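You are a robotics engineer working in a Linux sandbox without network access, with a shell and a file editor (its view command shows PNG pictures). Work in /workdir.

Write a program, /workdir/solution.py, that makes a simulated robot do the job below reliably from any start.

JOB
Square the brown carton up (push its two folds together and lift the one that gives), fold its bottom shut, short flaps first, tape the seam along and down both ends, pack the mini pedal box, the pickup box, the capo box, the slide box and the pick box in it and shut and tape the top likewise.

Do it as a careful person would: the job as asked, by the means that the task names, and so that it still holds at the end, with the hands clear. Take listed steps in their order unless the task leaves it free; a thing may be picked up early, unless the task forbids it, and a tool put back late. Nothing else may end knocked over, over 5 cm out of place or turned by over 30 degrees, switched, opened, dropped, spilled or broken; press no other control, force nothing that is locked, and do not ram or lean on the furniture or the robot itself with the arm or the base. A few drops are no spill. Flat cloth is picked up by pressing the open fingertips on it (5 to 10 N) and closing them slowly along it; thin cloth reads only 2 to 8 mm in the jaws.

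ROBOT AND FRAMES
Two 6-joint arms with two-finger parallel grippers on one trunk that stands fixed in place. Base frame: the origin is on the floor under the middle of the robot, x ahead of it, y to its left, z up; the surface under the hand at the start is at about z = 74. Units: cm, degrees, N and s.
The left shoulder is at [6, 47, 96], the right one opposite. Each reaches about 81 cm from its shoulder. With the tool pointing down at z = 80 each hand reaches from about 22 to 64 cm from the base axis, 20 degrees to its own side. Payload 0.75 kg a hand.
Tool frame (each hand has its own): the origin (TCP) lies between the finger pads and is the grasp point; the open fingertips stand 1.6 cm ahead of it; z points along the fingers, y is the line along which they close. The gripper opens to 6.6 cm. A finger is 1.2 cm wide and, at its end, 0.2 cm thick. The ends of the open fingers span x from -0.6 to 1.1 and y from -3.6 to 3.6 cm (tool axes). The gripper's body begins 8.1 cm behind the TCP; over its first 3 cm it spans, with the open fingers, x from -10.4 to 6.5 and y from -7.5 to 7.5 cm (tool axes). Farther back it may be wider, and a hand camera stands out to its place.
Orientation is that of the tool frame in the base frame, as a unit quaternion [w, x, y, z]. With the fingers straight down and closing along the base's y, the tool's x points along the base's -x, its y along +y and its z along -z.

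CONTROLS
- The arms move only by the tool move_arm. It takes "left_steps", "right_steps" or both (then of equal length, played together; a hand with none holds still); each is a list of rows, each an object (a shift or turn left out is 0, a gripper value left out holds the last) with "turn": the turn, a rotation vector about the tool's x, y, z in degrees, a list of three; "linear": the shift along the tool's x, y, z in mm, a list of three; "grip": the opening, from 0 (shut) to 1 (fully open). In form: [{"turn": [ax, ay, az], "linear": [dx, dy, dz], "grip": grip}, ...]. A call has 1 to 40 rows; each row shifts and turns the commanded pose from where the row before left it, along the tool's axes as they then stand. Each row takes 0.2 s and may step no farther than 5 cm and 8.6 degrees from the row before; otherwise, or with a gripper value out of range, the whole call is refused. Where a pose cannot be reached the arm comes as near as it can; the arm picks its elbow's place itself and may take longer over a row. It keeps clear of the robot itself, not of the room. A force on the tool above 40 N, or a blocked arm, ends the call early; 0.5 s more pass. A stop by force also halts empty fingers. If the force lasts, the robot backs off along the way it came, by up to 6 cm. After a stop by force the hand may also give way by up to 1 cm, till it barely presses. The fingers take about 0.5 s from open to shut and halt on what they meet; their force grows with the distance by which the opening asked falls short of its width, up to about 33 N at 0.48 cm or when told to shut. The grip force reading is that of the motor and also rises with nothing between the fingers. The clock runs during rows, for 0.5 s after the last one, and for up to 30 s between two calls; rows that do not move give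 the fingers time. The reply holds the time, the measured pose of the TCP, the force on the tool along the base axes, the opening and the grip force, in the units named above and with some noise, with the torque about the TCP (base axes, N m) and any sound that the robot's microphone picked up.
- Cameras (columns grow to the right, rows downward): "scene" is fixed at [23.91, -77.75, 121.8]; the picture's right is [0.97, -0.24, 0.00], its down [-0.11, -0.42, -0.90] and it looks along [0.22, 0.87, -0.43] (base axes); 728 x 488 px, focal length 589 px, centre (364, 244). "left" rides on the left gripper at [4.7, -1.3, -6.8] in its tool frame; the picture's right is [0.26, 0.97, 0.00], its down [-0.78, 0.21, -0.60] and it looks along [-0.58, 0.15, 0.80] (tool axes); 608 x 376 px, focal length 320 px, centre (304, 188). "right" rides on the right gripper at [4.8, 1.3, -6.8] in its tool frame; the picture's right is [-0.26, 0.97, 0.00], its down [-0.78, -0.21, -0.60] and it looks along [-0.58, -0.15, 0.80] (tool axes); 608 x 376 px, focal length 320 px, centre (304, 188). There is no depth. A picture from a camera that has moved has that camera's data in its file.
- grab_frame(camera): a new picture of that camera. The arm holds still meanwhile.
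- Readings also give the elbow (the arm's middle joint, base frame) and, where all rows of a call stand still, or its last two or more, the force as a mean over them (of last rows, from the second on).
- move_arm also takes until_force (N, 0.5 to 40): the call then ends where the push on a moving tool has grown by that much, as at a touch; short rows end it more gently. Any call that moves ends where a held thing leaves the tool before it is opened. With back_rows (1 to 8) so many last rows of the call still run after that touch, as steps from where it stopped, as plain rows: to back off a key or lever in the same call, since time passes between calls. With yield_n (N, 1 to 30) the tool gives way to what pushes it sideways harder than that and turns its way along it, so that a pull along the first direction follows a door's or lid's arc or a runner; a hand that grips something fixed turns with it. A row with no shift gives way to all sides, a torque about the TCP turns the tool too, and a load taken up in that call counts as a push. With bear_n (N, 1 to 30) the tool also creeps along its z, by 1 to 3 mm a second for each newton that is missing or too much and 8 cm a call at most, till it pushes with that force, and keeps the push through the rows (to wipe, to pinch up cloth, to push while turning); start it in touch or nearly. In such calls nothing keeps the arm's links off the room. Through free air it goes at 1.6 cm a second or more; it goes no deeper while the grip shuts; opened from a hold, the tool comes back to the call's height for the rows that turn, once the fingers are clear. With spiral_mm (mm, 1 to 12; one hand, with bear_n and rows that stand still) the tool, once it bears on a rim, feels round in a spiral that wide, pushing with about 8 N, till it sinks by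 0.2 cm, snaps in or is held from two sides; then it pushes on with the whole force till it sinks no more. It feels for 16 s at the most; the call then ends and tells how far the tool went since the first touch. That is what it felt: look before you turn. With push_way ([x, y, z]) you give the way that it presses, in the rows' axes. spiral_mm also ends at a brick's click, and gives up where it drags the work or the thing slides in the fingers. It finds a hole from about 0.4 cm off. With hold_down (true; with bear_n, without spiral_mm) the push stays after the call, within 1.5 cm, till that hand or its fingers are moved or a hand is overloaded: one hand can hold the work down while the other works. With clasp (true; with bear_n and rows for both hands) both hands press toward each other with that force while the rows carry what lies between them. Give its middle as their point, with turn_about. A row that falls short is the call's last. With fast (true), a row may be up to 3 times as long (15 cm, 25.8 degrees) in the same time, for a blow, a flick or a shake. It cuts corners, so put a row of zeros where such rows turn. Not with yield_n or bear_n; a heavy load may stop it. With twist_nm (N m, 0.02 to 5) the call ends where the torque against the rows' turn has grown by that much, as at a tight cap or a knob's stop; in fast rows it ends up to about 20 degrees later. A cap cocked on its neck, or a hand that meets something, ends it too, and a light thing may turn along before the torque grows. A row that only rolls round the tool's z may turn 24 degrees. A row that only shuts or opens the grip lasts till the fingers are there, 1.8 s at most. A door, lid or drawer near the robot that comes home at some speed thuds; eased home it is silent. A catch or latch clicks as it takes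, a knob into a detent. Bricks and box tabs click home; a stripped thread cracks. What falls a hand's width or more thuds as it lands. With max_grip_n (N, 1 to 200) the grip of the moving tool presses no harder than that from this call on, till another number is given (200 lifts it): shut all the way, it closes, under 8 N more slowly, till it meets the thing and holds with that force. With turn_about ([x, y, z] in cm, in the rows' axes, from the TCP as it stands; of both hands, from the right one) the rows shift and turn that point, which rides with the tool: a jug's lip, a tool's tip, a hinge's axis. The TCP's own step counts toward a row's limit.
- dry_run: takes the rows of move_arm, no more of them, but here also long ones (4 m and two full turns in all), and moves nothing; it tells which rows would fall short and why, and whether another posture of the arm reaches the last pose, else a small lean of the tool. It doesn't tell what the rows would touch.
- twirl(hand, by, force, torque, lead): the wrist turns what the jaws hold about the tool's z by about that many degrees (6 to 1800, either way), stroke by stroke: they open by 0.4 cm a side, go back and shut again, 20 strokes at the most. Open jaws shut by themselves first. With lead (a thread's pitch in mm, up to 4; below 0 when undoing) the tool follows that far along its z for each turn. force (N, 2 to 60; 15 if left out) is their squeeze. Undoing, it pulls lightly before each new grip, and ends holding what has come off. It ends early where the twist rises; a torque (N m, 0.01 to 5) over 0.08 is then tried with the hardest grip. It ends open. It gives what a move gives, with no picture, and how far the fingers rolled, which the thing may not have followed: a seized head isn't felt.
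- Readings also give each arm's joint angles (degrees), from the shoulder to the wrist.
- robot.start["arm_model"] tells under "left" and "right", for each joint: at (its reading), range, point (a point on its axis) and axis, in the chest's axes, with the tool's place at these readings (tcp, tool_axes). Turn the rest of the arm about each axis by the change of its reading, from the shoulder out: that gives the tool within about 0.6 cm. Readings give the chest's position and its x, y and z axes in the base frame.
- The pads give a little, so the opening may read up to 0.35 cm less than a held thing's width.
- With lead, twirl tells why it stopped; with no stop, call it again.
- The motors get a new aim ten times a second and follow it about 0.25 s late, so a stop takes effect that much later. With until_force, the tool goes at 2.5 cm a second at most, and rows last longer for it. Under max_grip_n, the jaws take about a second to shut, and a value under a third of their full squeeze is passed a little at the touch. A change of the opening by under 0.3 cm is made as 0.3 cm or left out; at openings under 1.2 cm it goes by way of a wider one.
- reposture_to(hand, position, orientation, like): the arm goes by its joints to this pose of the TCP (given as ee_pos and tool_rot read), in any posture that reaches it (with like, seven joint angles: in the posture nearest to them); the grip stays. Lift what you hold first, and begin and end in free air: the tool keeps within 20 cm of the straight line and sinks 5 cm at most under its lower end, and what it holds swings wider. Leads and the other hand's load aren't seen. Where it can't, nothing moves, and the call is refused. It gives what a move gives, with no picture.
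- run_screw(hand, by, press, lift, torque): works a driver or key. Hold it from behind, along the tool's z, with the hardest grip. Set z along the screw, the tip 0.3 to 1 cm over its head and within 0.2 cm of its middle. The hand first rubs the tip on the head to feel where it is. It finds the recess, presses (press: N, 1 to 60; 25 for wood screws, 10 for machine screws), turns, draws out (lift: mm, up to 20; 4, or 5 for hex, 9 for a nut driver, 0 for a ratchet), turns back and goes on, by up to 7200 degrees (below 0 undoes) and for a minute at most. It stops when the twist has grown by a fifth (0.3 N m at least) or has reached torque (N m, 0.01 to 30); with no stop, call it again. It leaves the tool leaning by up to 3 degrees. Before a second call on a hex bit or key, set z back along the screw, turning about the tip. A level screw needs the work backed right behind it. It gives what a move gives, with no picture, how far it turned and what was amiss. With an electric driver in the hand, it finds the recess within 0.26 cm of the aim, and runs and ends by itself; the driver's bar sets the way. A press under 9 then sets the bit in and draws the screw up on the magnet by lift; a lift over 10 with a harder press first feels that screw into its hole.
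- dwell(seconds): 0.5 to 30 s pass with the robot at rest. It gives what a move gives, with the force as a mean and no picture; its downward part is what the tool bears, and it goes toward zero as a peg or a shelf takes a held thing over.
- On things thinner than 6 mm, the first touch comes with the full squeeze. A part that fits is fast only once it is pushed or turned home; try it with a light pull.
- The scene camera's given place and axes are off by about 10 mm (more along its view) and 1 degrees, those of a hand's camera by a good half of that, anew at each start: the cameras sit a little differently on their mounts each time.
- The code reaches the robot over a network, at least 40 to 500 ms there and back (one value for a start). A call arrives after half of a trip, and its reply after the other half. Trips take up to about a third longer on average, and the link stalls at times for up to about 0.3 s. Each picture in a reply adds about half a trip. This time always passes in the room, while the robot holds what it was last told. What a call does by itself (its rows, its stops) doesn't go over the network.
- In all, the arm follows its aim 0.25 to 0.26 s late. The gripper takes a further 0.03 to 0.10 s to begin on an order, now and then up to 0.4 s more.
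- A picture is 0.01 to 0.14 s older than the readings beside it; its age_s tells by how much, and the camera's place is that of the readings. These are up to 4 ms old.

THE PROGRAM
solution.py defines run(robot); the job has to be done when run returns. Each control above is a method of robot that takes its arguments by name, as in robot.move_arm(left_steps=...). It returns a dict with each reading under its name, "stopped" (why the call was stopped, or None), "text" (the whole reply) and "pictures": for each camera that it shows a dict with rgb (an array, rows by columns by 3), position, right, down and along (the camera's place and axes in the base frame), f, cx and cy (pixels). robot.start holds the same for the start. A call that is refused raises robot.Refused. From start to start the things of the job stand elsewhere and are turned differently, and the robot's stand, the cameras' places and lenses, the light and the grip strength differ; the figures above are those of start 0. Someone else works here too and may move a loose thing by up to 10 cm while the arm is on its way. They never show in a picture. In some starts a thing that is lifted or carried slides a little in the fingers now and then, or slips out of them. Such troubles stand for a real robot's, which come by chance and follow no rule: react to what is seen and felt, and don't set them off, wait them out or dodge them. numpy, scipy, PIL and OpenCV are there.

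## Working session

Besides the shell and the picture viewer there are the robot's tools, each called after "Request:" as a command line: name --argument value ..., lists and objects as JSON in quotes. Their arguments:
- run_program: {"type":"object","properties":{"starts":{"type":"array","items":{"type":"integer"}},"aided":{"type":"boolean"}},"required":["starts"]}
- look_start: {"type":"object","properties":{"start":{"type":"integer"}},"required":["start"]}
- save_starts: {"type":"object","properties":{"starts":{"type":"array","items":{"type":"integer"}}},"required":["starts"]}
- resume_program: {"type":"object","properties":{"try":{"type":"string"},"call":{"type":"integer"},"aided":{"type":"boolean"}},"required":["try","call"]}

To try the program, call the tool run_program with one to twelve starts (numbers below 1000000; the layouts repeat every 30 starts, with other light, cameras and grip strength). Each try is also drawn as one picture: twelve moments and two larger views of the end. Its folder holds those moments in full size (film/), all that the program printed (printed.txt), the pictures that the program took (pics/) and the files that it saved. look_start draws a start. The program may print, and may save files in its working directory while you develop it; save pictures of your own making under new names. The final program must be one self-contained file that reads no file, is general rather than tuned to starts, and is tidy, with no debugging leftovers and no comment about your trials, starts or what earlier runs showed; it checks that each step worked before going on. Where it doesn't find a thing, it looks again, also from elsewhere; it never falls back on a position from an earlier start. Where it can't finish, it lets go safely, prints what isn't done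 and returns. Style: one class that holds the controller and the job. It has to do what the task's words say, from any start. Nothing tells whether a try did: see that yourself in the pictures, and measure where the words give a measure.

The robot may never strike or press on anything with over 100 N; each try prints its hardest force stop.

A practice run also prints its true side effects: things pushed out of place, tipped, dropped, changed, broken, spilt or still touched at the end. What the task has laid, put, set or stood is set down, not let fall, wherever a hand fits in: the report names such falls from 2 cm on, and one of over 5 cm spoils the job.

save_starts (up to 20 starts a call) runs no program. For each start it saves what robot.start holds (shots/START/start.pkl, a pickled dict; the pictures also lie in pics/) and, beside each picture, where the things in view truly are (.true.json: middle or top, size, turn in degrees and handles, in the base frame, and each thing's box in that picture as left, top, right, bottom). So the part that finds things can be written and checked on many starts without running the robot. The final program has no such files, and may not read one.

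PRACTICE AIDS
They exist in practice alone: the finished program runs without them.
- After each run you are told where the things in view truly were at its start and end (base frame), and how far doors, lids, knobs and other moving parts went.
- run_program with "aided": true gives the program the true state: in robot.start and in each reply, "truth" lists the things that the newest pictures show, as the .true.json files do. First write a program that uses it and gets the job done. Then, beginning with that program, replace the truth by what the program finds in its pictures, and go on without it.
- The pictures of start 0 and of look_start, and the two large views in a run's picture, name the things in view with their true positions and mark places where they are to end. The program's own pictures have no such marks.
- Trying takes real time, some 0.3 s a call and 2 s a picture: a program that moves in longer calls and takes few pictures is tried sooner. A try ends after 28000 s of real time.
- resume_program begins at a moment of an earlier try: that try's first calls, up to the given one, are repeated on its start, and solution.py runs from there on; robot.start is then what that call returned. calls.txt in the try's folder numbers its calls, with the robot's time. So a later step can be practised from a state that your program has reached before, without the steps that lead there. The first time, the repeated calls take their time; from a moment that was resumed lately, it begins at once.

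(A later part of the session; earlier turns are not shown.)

View /workdir/tmp/s.png

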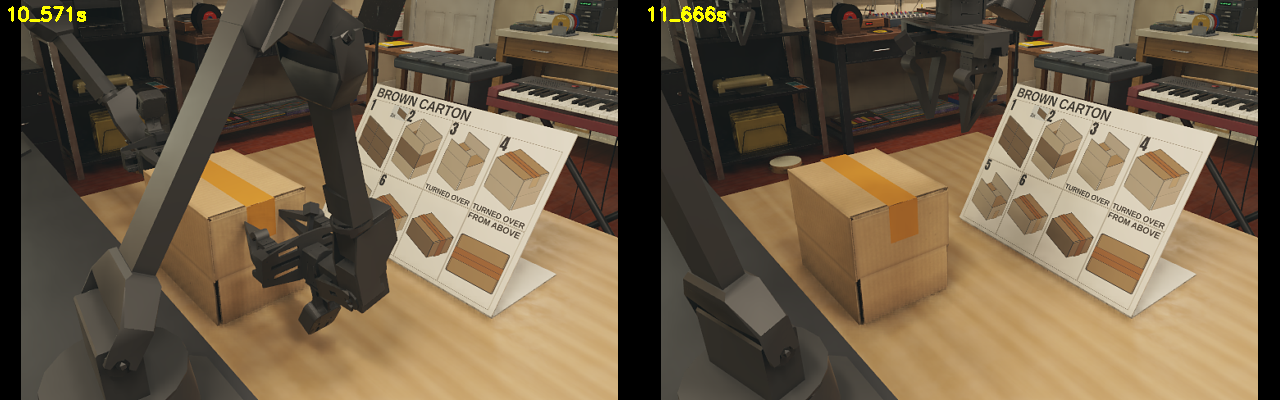

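```bash
cd /workdir && wc -l src/*.py dev/*.py && ls runs | tail -20
```

```text
   306 src/a_geom.py
   101 src/b_things.py
   212 src/c_vision.py
   307 src/c_w_fit.py
   366 src/d_control.py
   197 src/e_look.py
   157 src/f_square.py
   230 src/g_carton.py
   162 src/h_tape.py
   127 src/i_pack.py
    73 src/y_job.py
     4 src/z_run.py
    77 dev/ba.py
   115 dev/base.py
     2 dev/cal0.py
   137 dev/dev2.py
    21 dev/e1.py
    19 dev/e10.py
    16 dev/e11.py
    21 dev/e12.py
    24 dev/e13.py
    15 dev/e14.py
     4 dev/e15.py
    20 dev/e16.py
    19 dev/e17.py
    15 dev/e18.py
    23 dev/e19.py
    11 dev/e2.py
    15 dev/e20.py
    18 dev/e21.py
    16 dev/e22.py
    18 dev/e23.py
     7 dev/e24.py
    10 dev/e25.py
     7 dev/e26.py
    11 dev/e27.py
    43 dev/e28.py
    30 dev/e29.py
    19 dev/e3.py
    12 dev/e4.py
    10 dev/e5.py
    11 dev/e6.py
    11 dev/e7.py
    17 dev/e8.py
    20 dev/e9.py
   108 dev/h.py
    89 dev/harness.py
    20 dev/kin.py
    27 dev/layouts.py
    78 dev/mock.py
   142 dev/old_control.py
   163 dev/old_geom.py
    15 dev/s1.py
    16 dev/s2.py
    43 dev/truth.py
     3 dev/x1.py
    27 dev/x2.py
    51 dev/x3.py
    10 dev/x4.py
    13 dev/x5.py
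  3861 total
059_start0
060_start0
061_start0
062_start0
063_start0
064_start0
065_start33
065_start38
065_start42
065_start44
065_start48
065_start50
065_start52
065_start56
066_start33
066_start42
066_start44
066_start48
066_start50
066_start60
```

```bash
cd /workdir && cat src/a_geom.py src/b_things.py
```

```text
"""Squares a flat carton, tapes its bottom, packs five boxes in it and tapes it shut.

Units are cm, degrees, N and s. A frame is a 4 x 4 matrix, given in the base frame unless
said otherwise. Most functions take stacks of frames, so that many candidate motions can
be judged at once. A solid is a list of blocks, each a frame with its three half sizes.
"""
import itertools
import re
from contextlib import suppress
from functools import cache, partial
from types import SimpleNamespace

import cv2
import numpy as np
from scipy.optimize import minimize
from scipy.spatial.transform import Rotation

HANDS = ('left', 'right')
OTHER = {'left': 'right', 'right': 'left'}
TABLE = 74.0


class Trouble(Exception):
    """A step did not work."""


class NoRoom(Trouble):
    """A step cannot be done as things stand."""


# ---------------------------------------------------------------- geometry

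def vec(*values):
    return np.array(values, float)


def norm(v):
    return np.linalg.norm(v, axis=-1)


def unit(v):
    return v / norm(v)[..., None]


def sin(degrees):
    return np.sin(np.radians(degrees))


def cos(degrees):
    return np.cos(np.radians(degrees))


def atan(y, x):
    return np.degrees(np.arctan2(y, x))


def wrap(degrees, period=360):
    return (degrees + period / 2) % period - period / 2


def grid(*ranges):
    """All combinations of the values, as columns that broadcast against a row of waypoints."""
    return [values.reshape(-1, 1).astype(float) for values in np.meshgrid(*ranges, indexing='ij')]


def shift(x=0.0, y=0.0, z=0.0):
    offset = np.stack(np.broadcast_arrays(x, y, z), -1)
    frame = np.zeros(offset.shape[:-1] + (4, 4)) + np.eye(4)
    frame[..., :3, 3] = offset
    return frame


def turn(axis, degrees):
    i, j = {'x': (1, 2), 'y': (2, 0), 'z': (0, 1)}[axis]
    frame = np.zeros(np.shape(degrees) + (4, 4)) + np.eye(4)
    frame[..., i, i] = frame[..., j, j] = cos(degrees)
    frame[..., j, i] = sin(degrees)
    frame[..., i, j] = -frame[..., j, i]
    return frame


def stand(x, y, z, yaw):
    return shift(x, y, z) @ turn('z', yaw)


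def lean(toward, degrees):
    """A tool that points down and leans its tips along the bearing `toward`.

    Its jaws close across that bearing, and its camera is on the low side.
    """
    return turn('z', toward) @ turn('y', 180 - np.asarray(degrees))


def origin(frame):
    return frame[..., :3, 3]


def yaw_of(frame):
    return atan(frame[..., 1, 0], frame[..., 0, 0])


def invert(frame):
    back = np.zeros_like(frame)
    back[..., :3, :3] = np.swapaxes(frame[..., :3, :3], -1, -2)
    back[..., :3, 3:] = -back[..., :3, :3] @ frame[..., :3, 3:]
    back[..., 3, 3] = 1
    return back


def apply(frame, points):
    return points @ np.swapaxes(frame[..., :3, :3], -1, -2) + frame[..., None, :3, 3]


def step_frame(step):
    """The frame of a shift and a rotation vector, six numbers in all."""
    frame = shift(*step[:3])
    frame[:3, :3] = Rotation.from_rotvec(step[3:], degrees=True).as_matrix()
    return frame


def step_between(a, b):
    """The shift and the rotation vector from a to b, in the axes of a."""
    change = invert(a) @ b
    return np.r_[origin(change), Rotation.from_matrix(change[:3, :3]).as_rotvec(degrees=True)]


def part_way(path, share):
    """The frame at a share of the way along a path."""
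    leg = min(int(share * (len(path) - 1)), len(path) - 2)
    return path[leg] @ step_frame(step_between(path[leg], path[leg + 1]) * (share * (len(path) - 1) - leg))


def glide(start, goal, share):
    """A level frame at a share of the way from one to another."""
    x, y, z = (start[..., k, 3] + (goal[..., k, 3] - start[..., k, 3]) * share for k in range(3))
    return stand(x, y, z, yaw_of(start) + wrap(yaw_of(goal) - yaw_of(start)) * share)


def ramp(*values, count=5):
    """Evenly spaced values from each of the given ones to the next."""
    return np.interp(np.arange((len(values) - 1) * count + 1) / count, np.arange(len(values)), values)


def join(*paths):
    """Paths, or stacks of candidate paths, one after the other."""
    paths = [path if path.ndim > 2 else path[None] for path in paths]
    stack = np.broadcast_shapes(*[path.shape[:-3] for path in paths])
    return np.concatenate([np.broadcast_to(path, stack + path.shape[-3:]) for path in paths], -3)


def block(frame, *size):
    return frame, vec(*size) / 2


def ring(frame, radius, count):
    """A circle on a frame's x-y plane, made of blocks that are mere lines."""
    return [block(frame @ turn('z', 360 * k / count) @ shift(radius * (2 + cos(180 / count)) / 3), 0, 2 * radius * sin(180 / count), 0)
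            for k in range(count)]


def moved(frame, solid):
    return [(frame @ part, half) for part, half in solid]


def distance(points, solid):
    """How far the points are from a solid; below zero inside it."""
    nearest = np.full(points.shape[:-1], 99.0)
    for frame, half in solid:
        out = np.abs(apply(invert(frame), points)) - half
        x, y, z = out[..., 0], out[..., 1], out[..., 2]
        gap = np.sqrt(np.maximum(x, 0) ** 2 + np.maximum(y, 0) ** 2 + np.maximum(z, 0) ** 2)
        nearest = np.minimum(nearest, gap + np.minimum(np.maximum(np.maximum(x, y), z), 0))
    return nearest


def outline(solid, spacing=2.5):
    """Points along the edges of a solid."""
    points = []
    for frame, half in solid:
        shares = np.array(list(itertools.product(*[np.linspace(-1, 1, int(2 * h / spacing) + 2) for h in half])))
        points.append(apply(frame, shares[(np.abs(shares) == 1).sum(1) >= 2] * half))
    return np.vstack(points)


# ---------------------------------------------------------------- the arms

SHOULDER = {'left': vec(6, 47, 96), 'right': vec(6, -47, 96)}
JOINT_SIGN = {'left': vec(-1, 1, 1, -1, 1, -1), 'right': np.ones(6)}
UPPER_ARM, FOREARM, HAND = vec(5.95, 0, 30), 30.0, 19.97
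# The wrist is kept bent one way, so that no move runs through its singular posture.
JOINT_LOW = vec(-174, -103, 3, -174, 10, -174.5)
JOINT_HIGH = vec(174, 69, 177, 174, 122, 174.5)
# In N m for each degree.
STIFFNESS = vec(2.65, 2.65, 3.5, 1.25, 1.4, 1.0)
OPEN = 6.6
# The tool's frame, seen from the middle of the fingertips.
TIPS = shift(-0.25, 0, -1.6)
TIP_CORNERS = np.array([(x, y, 0) for x in (-0.6, 0.6) for y in (-0.2, 0.2)])
PLATFORM = [block(shift(-1.5, 0, 64.8), 40, 200, 40)]

# Balls (x, y, z, radius) that fill a finger, from its face outward, and the rest of the left hand.
FINGER_BALLS = np.array(
    [(x, y, z, r) for xs, y, z, r in [((-0.2, 0.7), 0.15, 1.35, 0.25), ((-0.4, 0.75), 0.38, 0.5, 0.4),
                                      ((-0.65, 0.85), 0.67, -0.6, 0.65), ((-0.95, 0.95), 1.0, -2, 0.95),
                                      ((-1.7, 0, 1.3), 1.35, -4.2, 1.3), ((-1, 1), 1.4, -6.4, 1.35)] for x in xs])
PALM_BALLS = np.array(
    [(x, y, -9.2, 1.25) for x in (-1.8, 1.4) for y in np.linspace(-6.4, 6.4, 8)]
    + [(x, y, z, r) for x, z, r in [(-1.2, -11.7, 2.2), (-5.3, -12.4, 1.2), (-8, -12.2, 1.6), (-10.2, -11.3, 1.6)]
       for y in (-1, 1)]
    + [(4.9, -1.9, -8.6, 1.4), (4.9, -0.7, -8.6, 1.4)] + [(0, 0, z, 3.8) for z in (-15.5, -18, -20)])


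def arm_frames(hand, q):
    """The frames of the elbow and of the tool at these joint angles."""
    q = np.moveaxis(q, -1, 0)
    elbow = stand(*SHOULDER[hand], q[0]) @ turn('y', q[1]) @ shift(*UPPER_ARM) @ turn('y', q[2])
    return elbow, elbow @ stand(0, 0, FOREARM, q[3]) @ turn('y', q[4]) @ stand(0, 0, HAND, q[5])


def forward(hand, q):
    return arm_frames(hand, q)[1]


def wrist_of(tool):
    return origin(tool) - tool[..., :3, 2] * HAND


def inverse(hand, tool):
    """The joint angles for a frame of the tool; those of a stretched arm where it is out of reach."""
    x, y, z = np.moveaxis(wrist_of(tool) - SHOULDER[hand], -1, 0)
    out, upper, crank = np.hypot(x, y), norm(UPPER_ARM), atan(UPPER_ARM[0], UPPER_ARM[2])
    bend = np.degrees(np.arccos(np.clip((out ** 2 + z ** 2 - upper ** 2 - FOREARM ** 2) / (2 * upper * FOREARM), -1, 1)))
    base, lift = atan(y, x), atan(out, z) - atan(FOREARM * sin(bend), upper + FOREARM * cos(bend)) - crank
    m = turn('y', -lift - bend - crank) @ turn('z', -base) @ tool
    return np.stack([base, lift, bend + crank, atan(m[..., 1, 2], m[..., 0, 2]),
                     atan(np.hypot(m[..., 0, 2], m[..., 1, 2]), m[..., 2, 2]), atan(m[..., 2, 1], -m[..., 2, 0])], -1)


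def lag(q, drive):
    """How far the soft joints stay behind their aims: through friction against the way they are driven, and by sagging."""
    forearm = sin(q[1] + q[2])
    load = sin(q[1] + 11) + 0.67 * forearm
    return drive * vec(0.14, 0.53 + 0.43 * abs(load), 0.43, 0.15, 0.25, 0.15) - vec(0, 1.13 * load, 0.42 * forearm, 0, 0, 0)


def pressing(hand, tools, points, forces):
    """The frames to aim at so that the soft arm, held at `tools`, pushes with `forces` at the frames `points`."""
    q = inverse(hand, tools)
    nudged = forward(hand, q[..., None, :] + np.eye(6)) @ (invert(tools) @ points)[..., None, :, :]
    torques = ((origin(nudged) - origin(points)[..., None, :]) * forces[..., None, :]).sum(-1) * np.degrees(0.01)
    return forward(hand, q + torques / STIFFNESS)


def pressed(hand, tools, forces):
    """The same for a push with the fingertips."""
    return pressing(hand, tools, tools @ invert(TIPS), forces)


def slack(hand, paths):
    """How far paths stay from the limits of the arm, in cm; five degrees count as one."""
    q = inverse(hand, paths)
    limits = np.minimum(q - JOINT_LOW, JOINT_HIGH - q).min(-1) / 5
    reach = 60.4 - norm(wrist_of(paths) - SHOULDER[hand])
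    jumps = np.abs(np.diff(q, axis=-2)).max((-1, -2), initial=0) > 150
    # The housing on the back of the hand can meet the forearm.
    toward_arm = -0.76 * sin(q[..., 4]) * cos(q[..., 5]) - 0.65 * cos(q[..., 4])
    housing = 13.4 * np.sqrt(1 - np.clip(toward_arm, 0, 1) ** 2) - 6
    return np.minimum(np.minimum(limits, reach), housing).min(-1) - 20 * jumps


def hand_balls(hand, opening):
    """The balls of a hand in the tool's frame. Those of the fingertips come first."""
    finger = FINGER_BALLS + vec(0, opening / 2, 0, 0)
    fingers = np.stack([finger, finger * vec(1, -1, 1, 1)], 1).reshape(-1, 4)
    return np.vstack([fingers, PALM_BALLS * vec(1, 1 if hand == 'left' else -1, 1, 1)])


def arm_balls(hand, q, balls):
    """The centres and radii of the balls of a hand, and of more balls along its arm."""
    elbow, tool = arm_frames(hand, q)
    elbow, shares = origin(elbow)[..., None, :], np.linspace(0, 1, 7)[:-1, None]
    links = [elbow + (end - elbow) * shares for end in (wrist_of(tool)[..., None, :], SHOULDER[hand])]
    return np.concatenate([apply(tool, balls[:, :3])] + links, -2), np.r_[balls[:, 3], [3.8] * 6, [4.5] * 6]


def read_tool(hand, reading):
    w, x, y, z = reading[hand + '_tool_rot']
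    frame = shift(*reading[hand + '_ee_pos'])
    frame[:3, :3] = Rotation.from_quat([x, y, z, w]).as_matrix()
    return frame


def read_joints(hand, reading):
    return vec(*reading[hand + '_joint angles'])[[0, 1, 3, 4, 5, 6]] * JOINT_SIGN[hand]


def read_camera(picture):
    u, _, vt = np.linalg.svd(np.column_stack([picture['right'], picture['down'], picture['along']]))
    frame = shift(*picture['position'])
    frame[:3, :3] = u @ vt
    return frame


# Where each arm waits, clear of the work.
REST = {hand: inverse(hand, shift(34, 38 * side, 108) @ lean(0, 0)) for hand, side in zip(HANDS, (1, -1))}


# ---------------------------------------------------------------- the things

# Each box's size, its colour, and its spot in the carton: along, across and above the floor.
BOXES = {
    'pickup box': SimpleNamespace(size=vec(9.2, 4.6, 3.2), colour=(175, 22, 0.3), spot=(6, -2.2, 0)),
    'slide box': SimpleNamespace(size=vec(7, 3.2, 3.2), colour=(3, 10, 0.52), spot=(-6, -2.4, 0)),
    'mini pedal box': SimpleNamespace(size=vec(10.2, 5.2, 4.4), colour=(24, 10, 0.66), spot=(-0.35, -1.9, 0)),
    'capo box': SimpleNamespace(size=vec(8, 3.8, 2.4), colour=(277, 25, 0.24), spot=(0, -1.9, 4.4)),
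    'pick box': SimpleNamespace(size=vec(5.8, 3.6, 2), colour=(50, 9, 0.58), spot=(0, -1.9, 6.8))}
TRAY_FLOOR, TRAY_BLUE = TABLE + 0.4, (212, 25, 0.2)
TRAY = [block(shift(0, 0, 0.2), 32, 19, 0.4)] + [
    part for side in (1, -1) for part in (block(shift(15.7 * side, 0, 0.6), 0.6, 19, 1.2),
                                          block(shift(0, 9.2 * side, 0.6), 32, 0.6, 1.2))]
# The leaflet, from the middle of its foot: the sheet that leans back, the space under it, and the sheet's edges.
SHEET = turn('y', -60) @ shift(15.2)
LEAFLET = [block(SHEET @ shift(0, 0, -4), 31.4, 43, 8), block(shift(13, 0, 5), 12, 43, 10)]
LEAFLET_EDGES = [block(SHEET, 30.4, 42, 0)]

# The tape gun lies on its side: x runs from the handle to the roller, and the roll is on the side of y.
GUN_MIDDLE = TABLE + 2.9
GUN_HANDLE = [block(shift(-9, -1.6, 0), 12.8, 2.2, 3.2)]
GUN_HEAD = [block(stand(3.4, 0.9, 0, yaw), 10.6, 4.4, 5.8) for yaw in (0, 45, 90, 135)] + [
    block(shift(11.5, -3.8, 0), 7.2, 4.8, 5.8)]
ROLLER, ROLLER_RADIUS = shift(14, -5.05, 0), 1.2
# What the pictures show of it: the edges of the handle, the roll, its hub and the roller; and where it is red.
GUN_EDGES = ([block(shift(-9.05, -1.65, 0), 12.7, 2.1, 3)] + ring(shift(3.4, 0.9, 2.4), 5.4, 28)
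             + ring(shift(3.4, 0.9, 2.4), 3.8, 20) + ring(ROLLER @ shift(0, 0, 2.5), ROLLER_RADIUS, 8))
GUN_RED, RED = GUN_HANDLE + [block(stand(3.4, 0.9, 0, yaw), 6.8, 3, 1) for yaw in (0, 45, 90, 135)], (2, 13, 0.25)
# Lifted by its handle, the gun turns in the fingers till the handle meets the hand.
GUN_DROOP = 56

# The carton's frame lies in the middle of its tube, with x along the long walls and z toward the
# upper flaps. The walls count counterclockwise from the long one on the side of -y.
CARD, FLAP = 0.36, 8.1
HALF_LENGTH, HALF_WIDTH = 11.0, 8.0
WALL_WIDTH, HINGE_HEIGHT = (2 * HALF_LENGTH, 2 * HALF_WIDTH) * 2, (5.05, 4.7) * 2
TOP = HINGE_HEIGHT[0] + CARD / 2
ON_FLAPS, ON_BOTTOM = TABLE + HINGE_HEIGHT[0] + FLAP, TABLE + TOP
# From this shear on, the walls no longer lie locked on each other.
AJAR = 8
# The x, y and yaw that are best for taping, for tipping over and for packing.
TAPING, TIPPING, PACKING = (37, -14, -40), (36, -15, -90), (36, -26, 12)
# The roller's way over the carton, in outline: along the seam, above it, and the gun's pitch.
SEAM = vec(18, 15, 5, -4, -13.5, -12.5, -16.5, -18.5), vec(1, -5.5, 1, 1, -1.5, -5.5, -5.5, 5), vec(102, 102, 92, 65, 33, 30, 62, 65)


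def box_solid(name):
    return [block(np.eye(4), *BOXES[name].size)]


def gun_grip(slant, skew=0):
    """The tool's frame on the gun's handle."""
    return shift(-5, -1.6, 0.3) @ lean(skew, slant) @ turn('z', 180)


def seam_tools(carton_frame, gun_in_hand, along, above, pitch):
    """The tool's frames that bring the roller to places along the seam, reckoned from the shut flaps' face."""
    roller = carton_frame @ shift(along, 0, TOP + above) @ turn('y', pitch) @ turn('x', 90)
    return roller @ invert(ROLLER) @ invert(gun_in_hand)


def new_carton(frame, shear=90.0, upper=(0, 0, 0, 0), lower=(0, 0, 0, 0)):
    """A carton whose walls meet at the angle `shear`, with its flaps folded in by the given angles."""
    return SimpleNamespace(frame=frame, shear=shear, upper=list(upper), lower=list(lower))


def changed(thing, **changes):
    return SimpleNamespace(**{**vars(thing), **changes})


def lying_carton(ground, shear):
    """The carton on its front wall, whose middle is the origin of `ground`."""
    return new_carton(ground @ turn('x', 90) @ shift(HALF_WIDTH * cos(shear), CARD + HALF_WIDTH * sin(shear)), shear)


def ground_of(carton):
    return carton.frame @ invert(lying_carton(np.eye(4), carton.shear).frame)


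def wall_frame(carton, k):
    """The middle of a wall, with y pointing inward."""
    across = shift(HALF_LENGTH) @ turn('z', carton.shear) if k % 2 else shift(
        -HALF_WIDTH * cos(carton.shear), -HALF_WIDTH * sin(carton.shear))
    return carton.frame @ turn('z', 180 * (k // 2)) @ across @ shift(0, -CARD / 2)


def flap_frame(carton, k, angle, lower=False):
    """The hinge of a flap, with z along the flap and y to its inner side."""
    return wall_frame(carton, k) @ turn('y', 180 * lower) @ shift(0, 0, HINGE_HEIGHT[k]) @ turn('x', -np.asarray(angle))


def flap_block(carton, k, angle, lower=False):
    return block(flap_frame(carton, k, angle, lower) @ shift(0, 0, FLAP / 2), WALL_WIDTH[k] - 0.6, CARD, FLAP)


def carton_solid(carton, without=()):
    """The walls and the flaps, but for the upper flaps that are named."""
    return ([block(wall_frame(carton, k), WALL_WIDTH[k], CARD, 2 * HINGE_HEIGHT[k]) for k in range(4)]
            + [flap_block(carton, k, carton.lower[k], True) for k in range(4)]
            + [flap_block(carton, k, carton.upper[k]) for k in range(4) if k not in without])
```

```bash
cd /workdir && cat src/d_control.py
```

```text
# The balls of a hand that may touch the work, and the clearance beyond which more is of no use.
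TIP_BALLS, AMPLE = 16, 2.0
# How many candidate moves of each hand are paired up, and how often a step of the job is tried.
SHORTLIST, TRIES = 16, 9


def Move(pose, choices, course, opening, cost=0.0):
    """What a hand is to do: pose(*choices, *course) gives a path of tool frames for each choice."""
    return SimpleNamespace(pose=pose, choices=choices, course=course, opening=opening, cost=cost)


def at(poses, *course):
    """Each hand's frames for points of its course."""
    return {hand: pose(*course) for hand, pose in poses.items()}


def worth(room):
    """What so much clearance or slack is worth to the planner."""
    return np.minimum(room, AMPLE) + 10 * np.clip(room - 0.5, -0.5, 0)


class CartonPacker:
    """The controller of the two arms, and the job."""

    def __init__(self, robot):
        self.robot = robot
        self.reading = robot.start
        self.errors = {hand: np.zeros(12) for hand in HANDS}
        self.mount = {hand: invert(read_tool(hand, robot.start)) @ read_camera(robot.start['pictures'][hand])
                      for hand in HANDS}
        self.command = {hand: read_tool(hand, robot.start) for hand in HANDS}
        self.aim = {hand: self.joints(hand) for hand in HANDS}
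        self.drive = {hand: np.zeros(6) for hand in HANDS}
        self.opening = {hand: OPEN for hand in HANDS}
        # The hand that holds something; and of what it carries the names, the shape, and how to put it back.
        self.holder = self.load = None
        self.carton = self.gun = self.tray = self.leaflet = self.table = None
        self.gun_home = self.gun_in_hand = self.doubted = None
        self.boxes, self.taped, self.squeezes, self.passes = {}, set(), 0, 0

    # ------------------------------------------------------------ the controller

    def joints(self, hand):
        """The true joint angles, from the last reading."""
        coarse, fine = read_joints(hand, self.reading), inverse(hand, read_tool(hand, self.reading))
        return (fine if np.abs(fine - coarse).max() < 0.3 else coarse) + self.errors[hand][:6]

    def tool(self, hand):
        return forward(hand, self.joints(hand))

    def aimed(self, hand):
        return forward(hand, self.aim[hand])

    def behind(self, hand):
        """How far the tool stays from where it is aimed."""
        return norm(origin(self.tool(hand)) - origin(self.aimed(hand)))

    def width(self, hand):
        return self.reading[hand + '_grip_width']

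    def command_for(self, hand, q, drive):
        """The frame to command so that the soft joints come to rest at q."""
        return forward(hand, q - self.errors[hand][:6] + lag(q, drive))

    def rows(self, hand, track):
        """Rows of move_arm along a track of joint angles, each with the state that it leads to."""
        command, q, drive = self.command[hand], self.aim[hand], self.drive[hand]
        for goal in track:
            drive, q = np.clip(drive + (goal - q) / 0.15, -1, 1), goal
            step = step_between(command, self.command_for(hand, q, drive))
            step[:3] *= min(1, 4.95 / (norm(step[:3]) + 1e-9))
            step[3:] *= min(1, 8.5 / (norm(step[3:]) + 1e-9))
            command = command @ step_frame(step)
            yield {'linear': (step[:3] * 10).tolist(), 'turn': step[3:].tolist()}, (command, q, drive)

    def play(self, tracks, openings=None, rest=0, free=False, **feel):
        """Runs joint tracks of equal length, and then `rest` rows that stand still.

        After a move through free air the commanded frames are reckoned anew from the readings.
        """
        openings = dict(openings or {})
        count = max([len(track) for track in tracks.values()], default=0)
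        tracks = {hand: list(tracks.get(hand, [self.aim[hand]] * count)) for hand in {*tracks, *openings}}
        for hand, track in tracks.items():
            track += [track[-1] if track else self.aim[hand]] * rest
        self.opening.update(openings)
        if openings.get(self.holder):
            self.holder = self.load = None
        done, count = 0, count + rest
        while done < count:
            steps = {hand: list(self.rows(hand, track[done:done + 40])) for hand, track in tracks.items()}
            for hand, opening in openings.items():
                steps[hand][0][0]['grip'] = min(1.0, opening / OPEN)
            openings = {}
            try:
                self.reading = self.robot.move_arm(**{hand + '_steps': [row for row, _ in steps[hand]] for hand in steps}, **feel)
            except self.robot.Refused as refusal:
                raise Trouble(f'a move was refused: {refusal}') from refusal
            stop, played = self.reading['stopped'], min(40, count - done)
            row = re.search(r'row (\d+)', stop or '')
            played = max(1, min(played, int(row.group(1)))) if row else played
            for hand in steps:
                self.command[hand], self.aim[hand], self.drive[hand] = steps[hand][played - 1][1]
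            done += played
            if self.holder and self.width(self.holder) < 0.1:
                stop, self.holder, self.load = f'what the {self.holder} hand held has slipped out', None, None
            if stop:
                self.command = {hand: read_tool(hand, self.reading) for hand in HANDS}
                if 'left the tool' in stop:
                    count += 1
                    for track in tracks.values():
                        track.append(track[-1])
                    continue
            elif 'out of reach' in self.reading['text']:
                stop = 'a hand fell short of its aim'
                self.command.update({hand: read_tool(hand, self.reading) for hand in tracks})
            if stop:
                for hand in HANDS:
                    self.aim[hand], self.drive[hand] = self.joints(hand), np.zeros(6)
                raise Trouble(stop)
        if free:
            for hand in tracks:
                self.command[hand] = self.command_for(hand, self.joints(hand), self.drive[hand])

    def follow(self, paths, step=1.2, swing=6.0, **options):
        """Takes the tools together through their waypoints, at most `step` cm and `swing` degrees a row."""
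        paths = {hand: join(self.aimed(hand), path) for hand, path in paths.items()}
        stations, shares = np.linspace(0, 1, max(len(path) for path in paths.values())), []
        for start, end in zip(stations, stations[1:]):
            legs = [step_between(part_way(path, start), part_way(path, end)) for path in paths.values()]
            count = int(max(max(norm(leg[:3]) / step, norm(leg[3:]) / swing) for leg in legs) + 0.999) or 1
            shares += list(np.linspace(start, end, count + 1)[1:])
        frames = {hand: [part_way(path, share) for share in shares] for hand, path in paths.items()}
        for hand in paths:
            if slack(hand, np.array(frames[hand])) < -0.15:
                raise Trouble(f'the {hand} arm cannot follow its path')
        self.play({hand: inverse(hand, np.array(frames[hand])) for hand in paths}, **options)

    def grip(self, **openings):
        self.play({}, openings, rest=3)

    def holds(self, hand, width):
        return max(width - 0.5, 0.1) < self.width(hand) < width + 0.5

    def take_hold(self, hand, path, width, what):
        """Brings the open fingers round a thing and shuts them."""
        opening = self.opening[hand]
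        self.follow({hand: path}, step=1.5, rest=1)
        self.grip(**{hand: 0})
        self.note('gripped', what, self.width(hand))
        if not self.holds(hand, width):
            self.grip(**{hand: opening})
            raise Trouble(f'{what} is not between the fingers')
        self.holder = hand

    def carry(self, names, solid, put_back):
        """Takes note of a thing that goes with the holding hand, given in the tool's frame."""
        self.load = SimpleNamespace(names=names, solid=solid, points=outline(solid, 4), put_back=put_back)

    def wait(self, seconds):
        self.reading = self.robot.dwell(seconds=seconds)

    def picture(self, hand):
        """A new picture of a hand's camera, with the frames of the tool and the camera."""
        picture = self.robot.grab_frame(camera=hand)['pictures'][hand]
        coarse, fine = read_joints(hand, self.reading), inverse(hand, read_camera(picture) @ invert(self.mount[hand]))
        shot = SimpleNamespace(hand=hand, rgb=picture['rgb'], focal=picture['f'], mount=self.mount[hand],
                               centre=vec(picture['cx'], picture['cy']) - 0.5, opening=self.width(hand),
                               joints=fine if np.abs(fine - coarse).max() < 1 else coarse)
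        self.place_shot(shot)
        other = OTHER[hand]
        shot.free, shot.edges = free_view(shot, *arm_balls(other, self.joints(other), hand_balls(other, self.width(other)))), None
        return shot

    def place_shot(self, shot):
        shot.tool = forward(shot.hand, shot.joints + self.errors[shot.hand][:6])
        shot.camera = camera_frame(shot, self.errors[shot.hand])

    # ------------------------------------------------------------ the planner

    def solids(self):
        """What stands about, by name."""
        solids = {'table': [block(shift(60, 0, TABLE - 10), 200, 300, 20)], 'platform': PLATFORM}
        for name, frame, solid in (('gun', self.gun, GUN_HEAD), ('handle', self.gun, GUN_HANDLE),
                                   ('tray', self.tray, TRAY), ('leaflet', self.leaflet, LEAFLET)):
            if frame is not None:
                solids[name] = moved(frame, solid)
        if self.carton is not None:
            solids['carton'] = carton_solid(self.carton)
        solids.update({name: moved(frame, box_solid(name)) for name, frame in self.boxes.items()})
        return {name: solid for name, solid in solids.items() if not self.load or name not in self.load.names}

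    @property
    def packed(self):
        """The boxes that are in the carton."""
        return [name for name, frame in self.boxes.items() if self.carton.lower[0] == 90
                and (np.abs(origin(invert(self.carton.frame) @ frame)) < (HALF_LENGTH, HALF_WIDTH, 9)).all()]

    def around(self, *skip):
        return [part for name, solid in self.solids().items() if name not in skip for part in solid]

    def balls(self, hand, opening=None, skip=()):
        """The balls of a hand, with those of what it carries."""
        balls = hand_balls(hand, self.opening[hand] if opening is None else opening)
        if self.load and hand == self.holder and self.load.names[0] not in skip:
            return np.vstack([balls, np.c_[self.load.points, np.full(len(self.load.points), 0.3)]])
        return balls

    @staticmethod
    def clearance(hand, q, balls, solids):
        """How far an arm keeps from the solids, and from those that only its fingertips may touch."""
        centres, radii = arm_balls(hand, q, balls)
        low, high = centres.reshape(-1, 3).min(0), centres.reshape(-1, 3).max(0)
        nearest = np.full(q.shape[:-1], 9.0)
        for solid, first in zip(solids, (0, TIP_BALLS)):
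            near = [(frame, half) for frame, half in solid
                    if norm(origin(frame) - np.clip(origin(frame), low, high)).min() < norm(half) + 8]
            nearest = np.minimum(nearest, (distance(centres[..., first:, :], near) - radii[first:]).min(-1))
        return nearest

    @staticmethod
    def apart(q, balls):
        """How far the two arms keep from each other, less the room that the robot insists on."""
        (a, radii_a), (b, radii_b) = (arm_balls(hand, q[hand], balls[hand]) for hand in HANDS)
        squares = (a * a).sum(-1)[..., None] + (b * b).sum(-1)[..., None, :] - 2 * a @ np.swapaxes(b, -1, -2)
        return (np.sqrt(np.maximum(squares, 0)) - radii_a[:, None] - radii_b).min((-1, -2)) - 2

    def judge(self, hand, paths, opening, cost, mind_other, touch=(), skip=(), **instead):
        """The best candidate paths: for each its score, the least clearance or slack that it leaves, and its index.

        The fingertips may touch the solids named in `touch`, those in `skip` do not count, and
        further arguments replace solids by name. Hopeless candidates are not looked at closely.
        """
        solids = {name: solid for name, solid in {**self.solids(), **instead}.items() if name not in skip}
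        groups = [[part for name in solids if (name in touch) == touched for part in solids[name]]
                  for touched in (False, True)]
        balls, other = self.balls(hand, opening, skip), OTHER[hand]
        cost, rooms = np.ravel(cost) + np.zeros(len(paths)), slack(hand, paths)
        best = []
        for batch in np.array_split(np.argsort(cost - worth(rooms)), len(paths) * paths.shape[1] // 400 + 1):
            if not len(batch) or len(best) == SHORTLIST and worth(rooms[batch[0]]) - cost[batch[0]] < max(best[-1][0], -25):
                break
            q = inverse(hand, paths[batch])
            room = self.clearance(hand, q, balls, groups)
            if mind_other:
                room = np.minimum(room, self.apart({hand: q, other: self.aim[other]}, {hand: balls, other: self.balls(other)}))
            room = np.minimum(room.min(-1), rooms[batch])
            best = sorted(best + list(zip(worth(room) - cost[batch], room, batch)), reverse=True)[:SHORTLIST]
        return best

    def weigh(self, moves, mind_other=True, **options):
        """The best choice for the move of one hand, or for those of both together, and the room that it leaves."""
        paths = {hand: move.pose(*move.choices, *move.course) for hand, move in moves.items()}
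        ranked = [self.judge(hand, paths[hand], move.opening, move.cost, mind_other and len(moves) == 1, **options)
                  for hand, move in moves.items()]
        balls = {hand: self.balls(hand, move.opening) for hand, move in moves.items()}
        best = SimpleNamespace(score=-np.inf)
        for entries in itertools.product(*ranked):
            scores, rooms, indices = zip(*entries)
            if sum(scores) > best.score:
                q = {hand: inverse(hand, paths[hand][i]) for hand, i in zip(moves, indices)}
                gap = self.apart(q, balls).min() if len(moves) == 2 else AMPLE
                score = sum(scores) + worth(gap + 1) - AMPLE + min(worth(gap), 0)
                if score > best.score:
                    best = SimpleNamespace(score=score, room=min(*rooms, gap), poses={
                        hand: partial(move.pose, *[column[i] for column in move.choices])
                        for (hand, move), i in zip(moves.items(), indices)})
        return best

    def plan(self, purpose, *variants, **options):
        """For each hand, the function from points of its course to frames, in the best of the variants."""
        best = max((self.weigh(moves, **options) for moves in variants), key=lambda found: found.score)
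        if best.room < 0.1:
            raise NoRoom(f'there is no room to {purpose}')
        return best.poses

    @staticmethod
    def joint_track(hand, stations, step=3.6, swing=7.5):
        """Joint angles from station to station, so close that each makes a row."""
        track = []
        for start, goal in zip(stations, stations[1:]):
            tools = forward(hand, start + (goal - start) * np.linspace(0, 1, 9)[:, None])
            change = invert(tools[:-1]) @ tools[1:]
            turned = np.degrees(np.arccos(np.clip(np.trace(change, axis1=1, axis2=2) / 2 - 1, -1, 1)))
            count = int(max(8 * norm(origin(change)).max() / step, 8 * turned.max() / swing,
                            np.abs(goal - start).max() / 9)) + 1
            track += list(start + (goal - start) * np.arange(1, count + 1)[:, None] / count)
        return np.array(track)

    def route(self, hand, goal, balls, other_q):
        """A clear track to a goal, by way of raised poses where need be, or None."""
        start, solids, other, legs = self.aim[hand], [self.around()], OTHER[hand], {}

        def room(q):
            return np.minimum(self.clearance(hand, q, balls, solids),
                              self.apart({hand: q, other: other_q}, {hand: balls, other: self.balls(other)}))

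        def stations(q):
            up, back, inward = grid((0, 7, 15, 26), (0, 8), (0, 12))
            home = unit((SHOULDER[hand] + vec(20, 0, 0) - origin(forward(hand, q))) * vec(1, 1, 0))
            tools = shift(inward * home[0], inward * home[1], up) @ forward(hand, q) @ shift(0, 0, -back)
            return [q] + list(inverse(hand, tools[1:][slack(hand, tools[1:]) > 0])[:, 0])

        def clear(a, b):
            key = (*a, *b)
            if key not in legs:
                track = self.joint_track(hand, [a, b], 2.0, 5.0)
                places = origin(forward(hand, track))
                need = np.minimum.reduce([np.full(len(track), 2.5)] + [
                    level + norm(places - place) / 6 for level, place in ends])
                legs[key] = (room(track) >= need).all()
            return legs[key]

        ends = [(room(q) - 0.4, origin(forward(hand, q))) for q in (start, goal)]
        ways = [[start, a, b, goal] for a in stations(start) for b in stations(goal)]
        ways += [[start, a, REST[hand], b, goal] for _, a, b, _ in ways]
        for way in sorted(ways, key=lambda way: norm(np.diff(way, axis=0) * vec(2, 2, 1.5, 1, 1, 0.7)).sum()):
            way = [start] + [b for a, b in zip(way, way[1:]) if b is not a]
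            if all(clear(a, b) for a, b in zip(way, way[1:])):
                return self.joint_track(hand, way)
        return None

    def travel(self, goals, openings=None, rest=0):
        """Takes the hands through free air to frames or to joint angles, together where they can."""
        goals = {hand: goal if goal.ndim == 1 else inverse(hand, goal) for hand, goal in goals.items()}
        balls = {hand: self.balls(hand, max(self.opening[hand], (openings or {}).get(hand, 0))) for hand in HANDS}
        for order in itertools.permutations(goals):
            where, tracks = dict(self.aim), {}
            for hand in order:
                tracks[hand] = self.route(hand, goals[hand], balls[hand], where[OTHER[hand]])
                if tracks[hand] is None:
                    break
                where[hand] = goals[hand]
            else:
                count = max(len(track) for track in tracks.values())
                even = {hand: track[np.minimum(np.arange(count), len(track) - 1)] for hand, track in tracks.items()}
                gaps = self.apart({**self.aim, **even}, balls)
                if len(tracks) == 1 or gaps.min() > min(3, gaps[-1] - 0.2):
                    return self.play(even, openings, rest, free=True)
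                for hand in order:
                    self.play({hand: tracks[hand]}, openings if hand == order[0] else None, rest, free=True)
                return None
        raise Trouble('there is no clear way for the ' + ' and '.join(goals) + ' hand')

    def park(self, *hands):
        self.travel({hand: REST[hand] for hand in hands})

    def back_off(self, hand):
        """Draws a hand straight away from whatever it is near."""
        def room(paths):
            q, balls = {**self.aim, hand: inverse(hand, paths)}, {each: self.balls(each) for each in HANDS}
            return np.minimum(self.clearance(hand, q[hand], balls[hand], [self.around()]), self.apart(q, balls))

        self.aim[hand] = self.joints(hand)
        self.command[hand] = self.command_for(hand, self.aim[hand], self.drive[hand])
        back, aside, bearing, up = grid((0, 4, 10), (0, 4), range(0, 360, 45), (0, 4, 10))
        back, aside, up = (length * vec(0.1, 0.3, 0.6, 1) for length in (back, aside, up))
        paths = shift(aside * cos(bearing), aside * sin(bearing), up) @ self.tool(hand) @ shift(0, 0, -back)
        score = np.minimum(room(paths), 4).sum(1) + 20 * np.minimum(slack(hand, paths), 0) - (back + 2 * aside + up)[:, -1] / 40
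        self.follow({hand: paths[score.argmax()]}, step=1.5, free=True)

    def begin(self, poses, opening, *course):
        """Takes the hands through free air to a point of their course at the carton, and sees that it is still there."""
        self.travel({hand: path[0] for hand, path in at(poses, *course).items()}, dict.fromkeys(poses, opening), rest=1)
        self.check_carton([self.picture(hand) for hand in poses])
```

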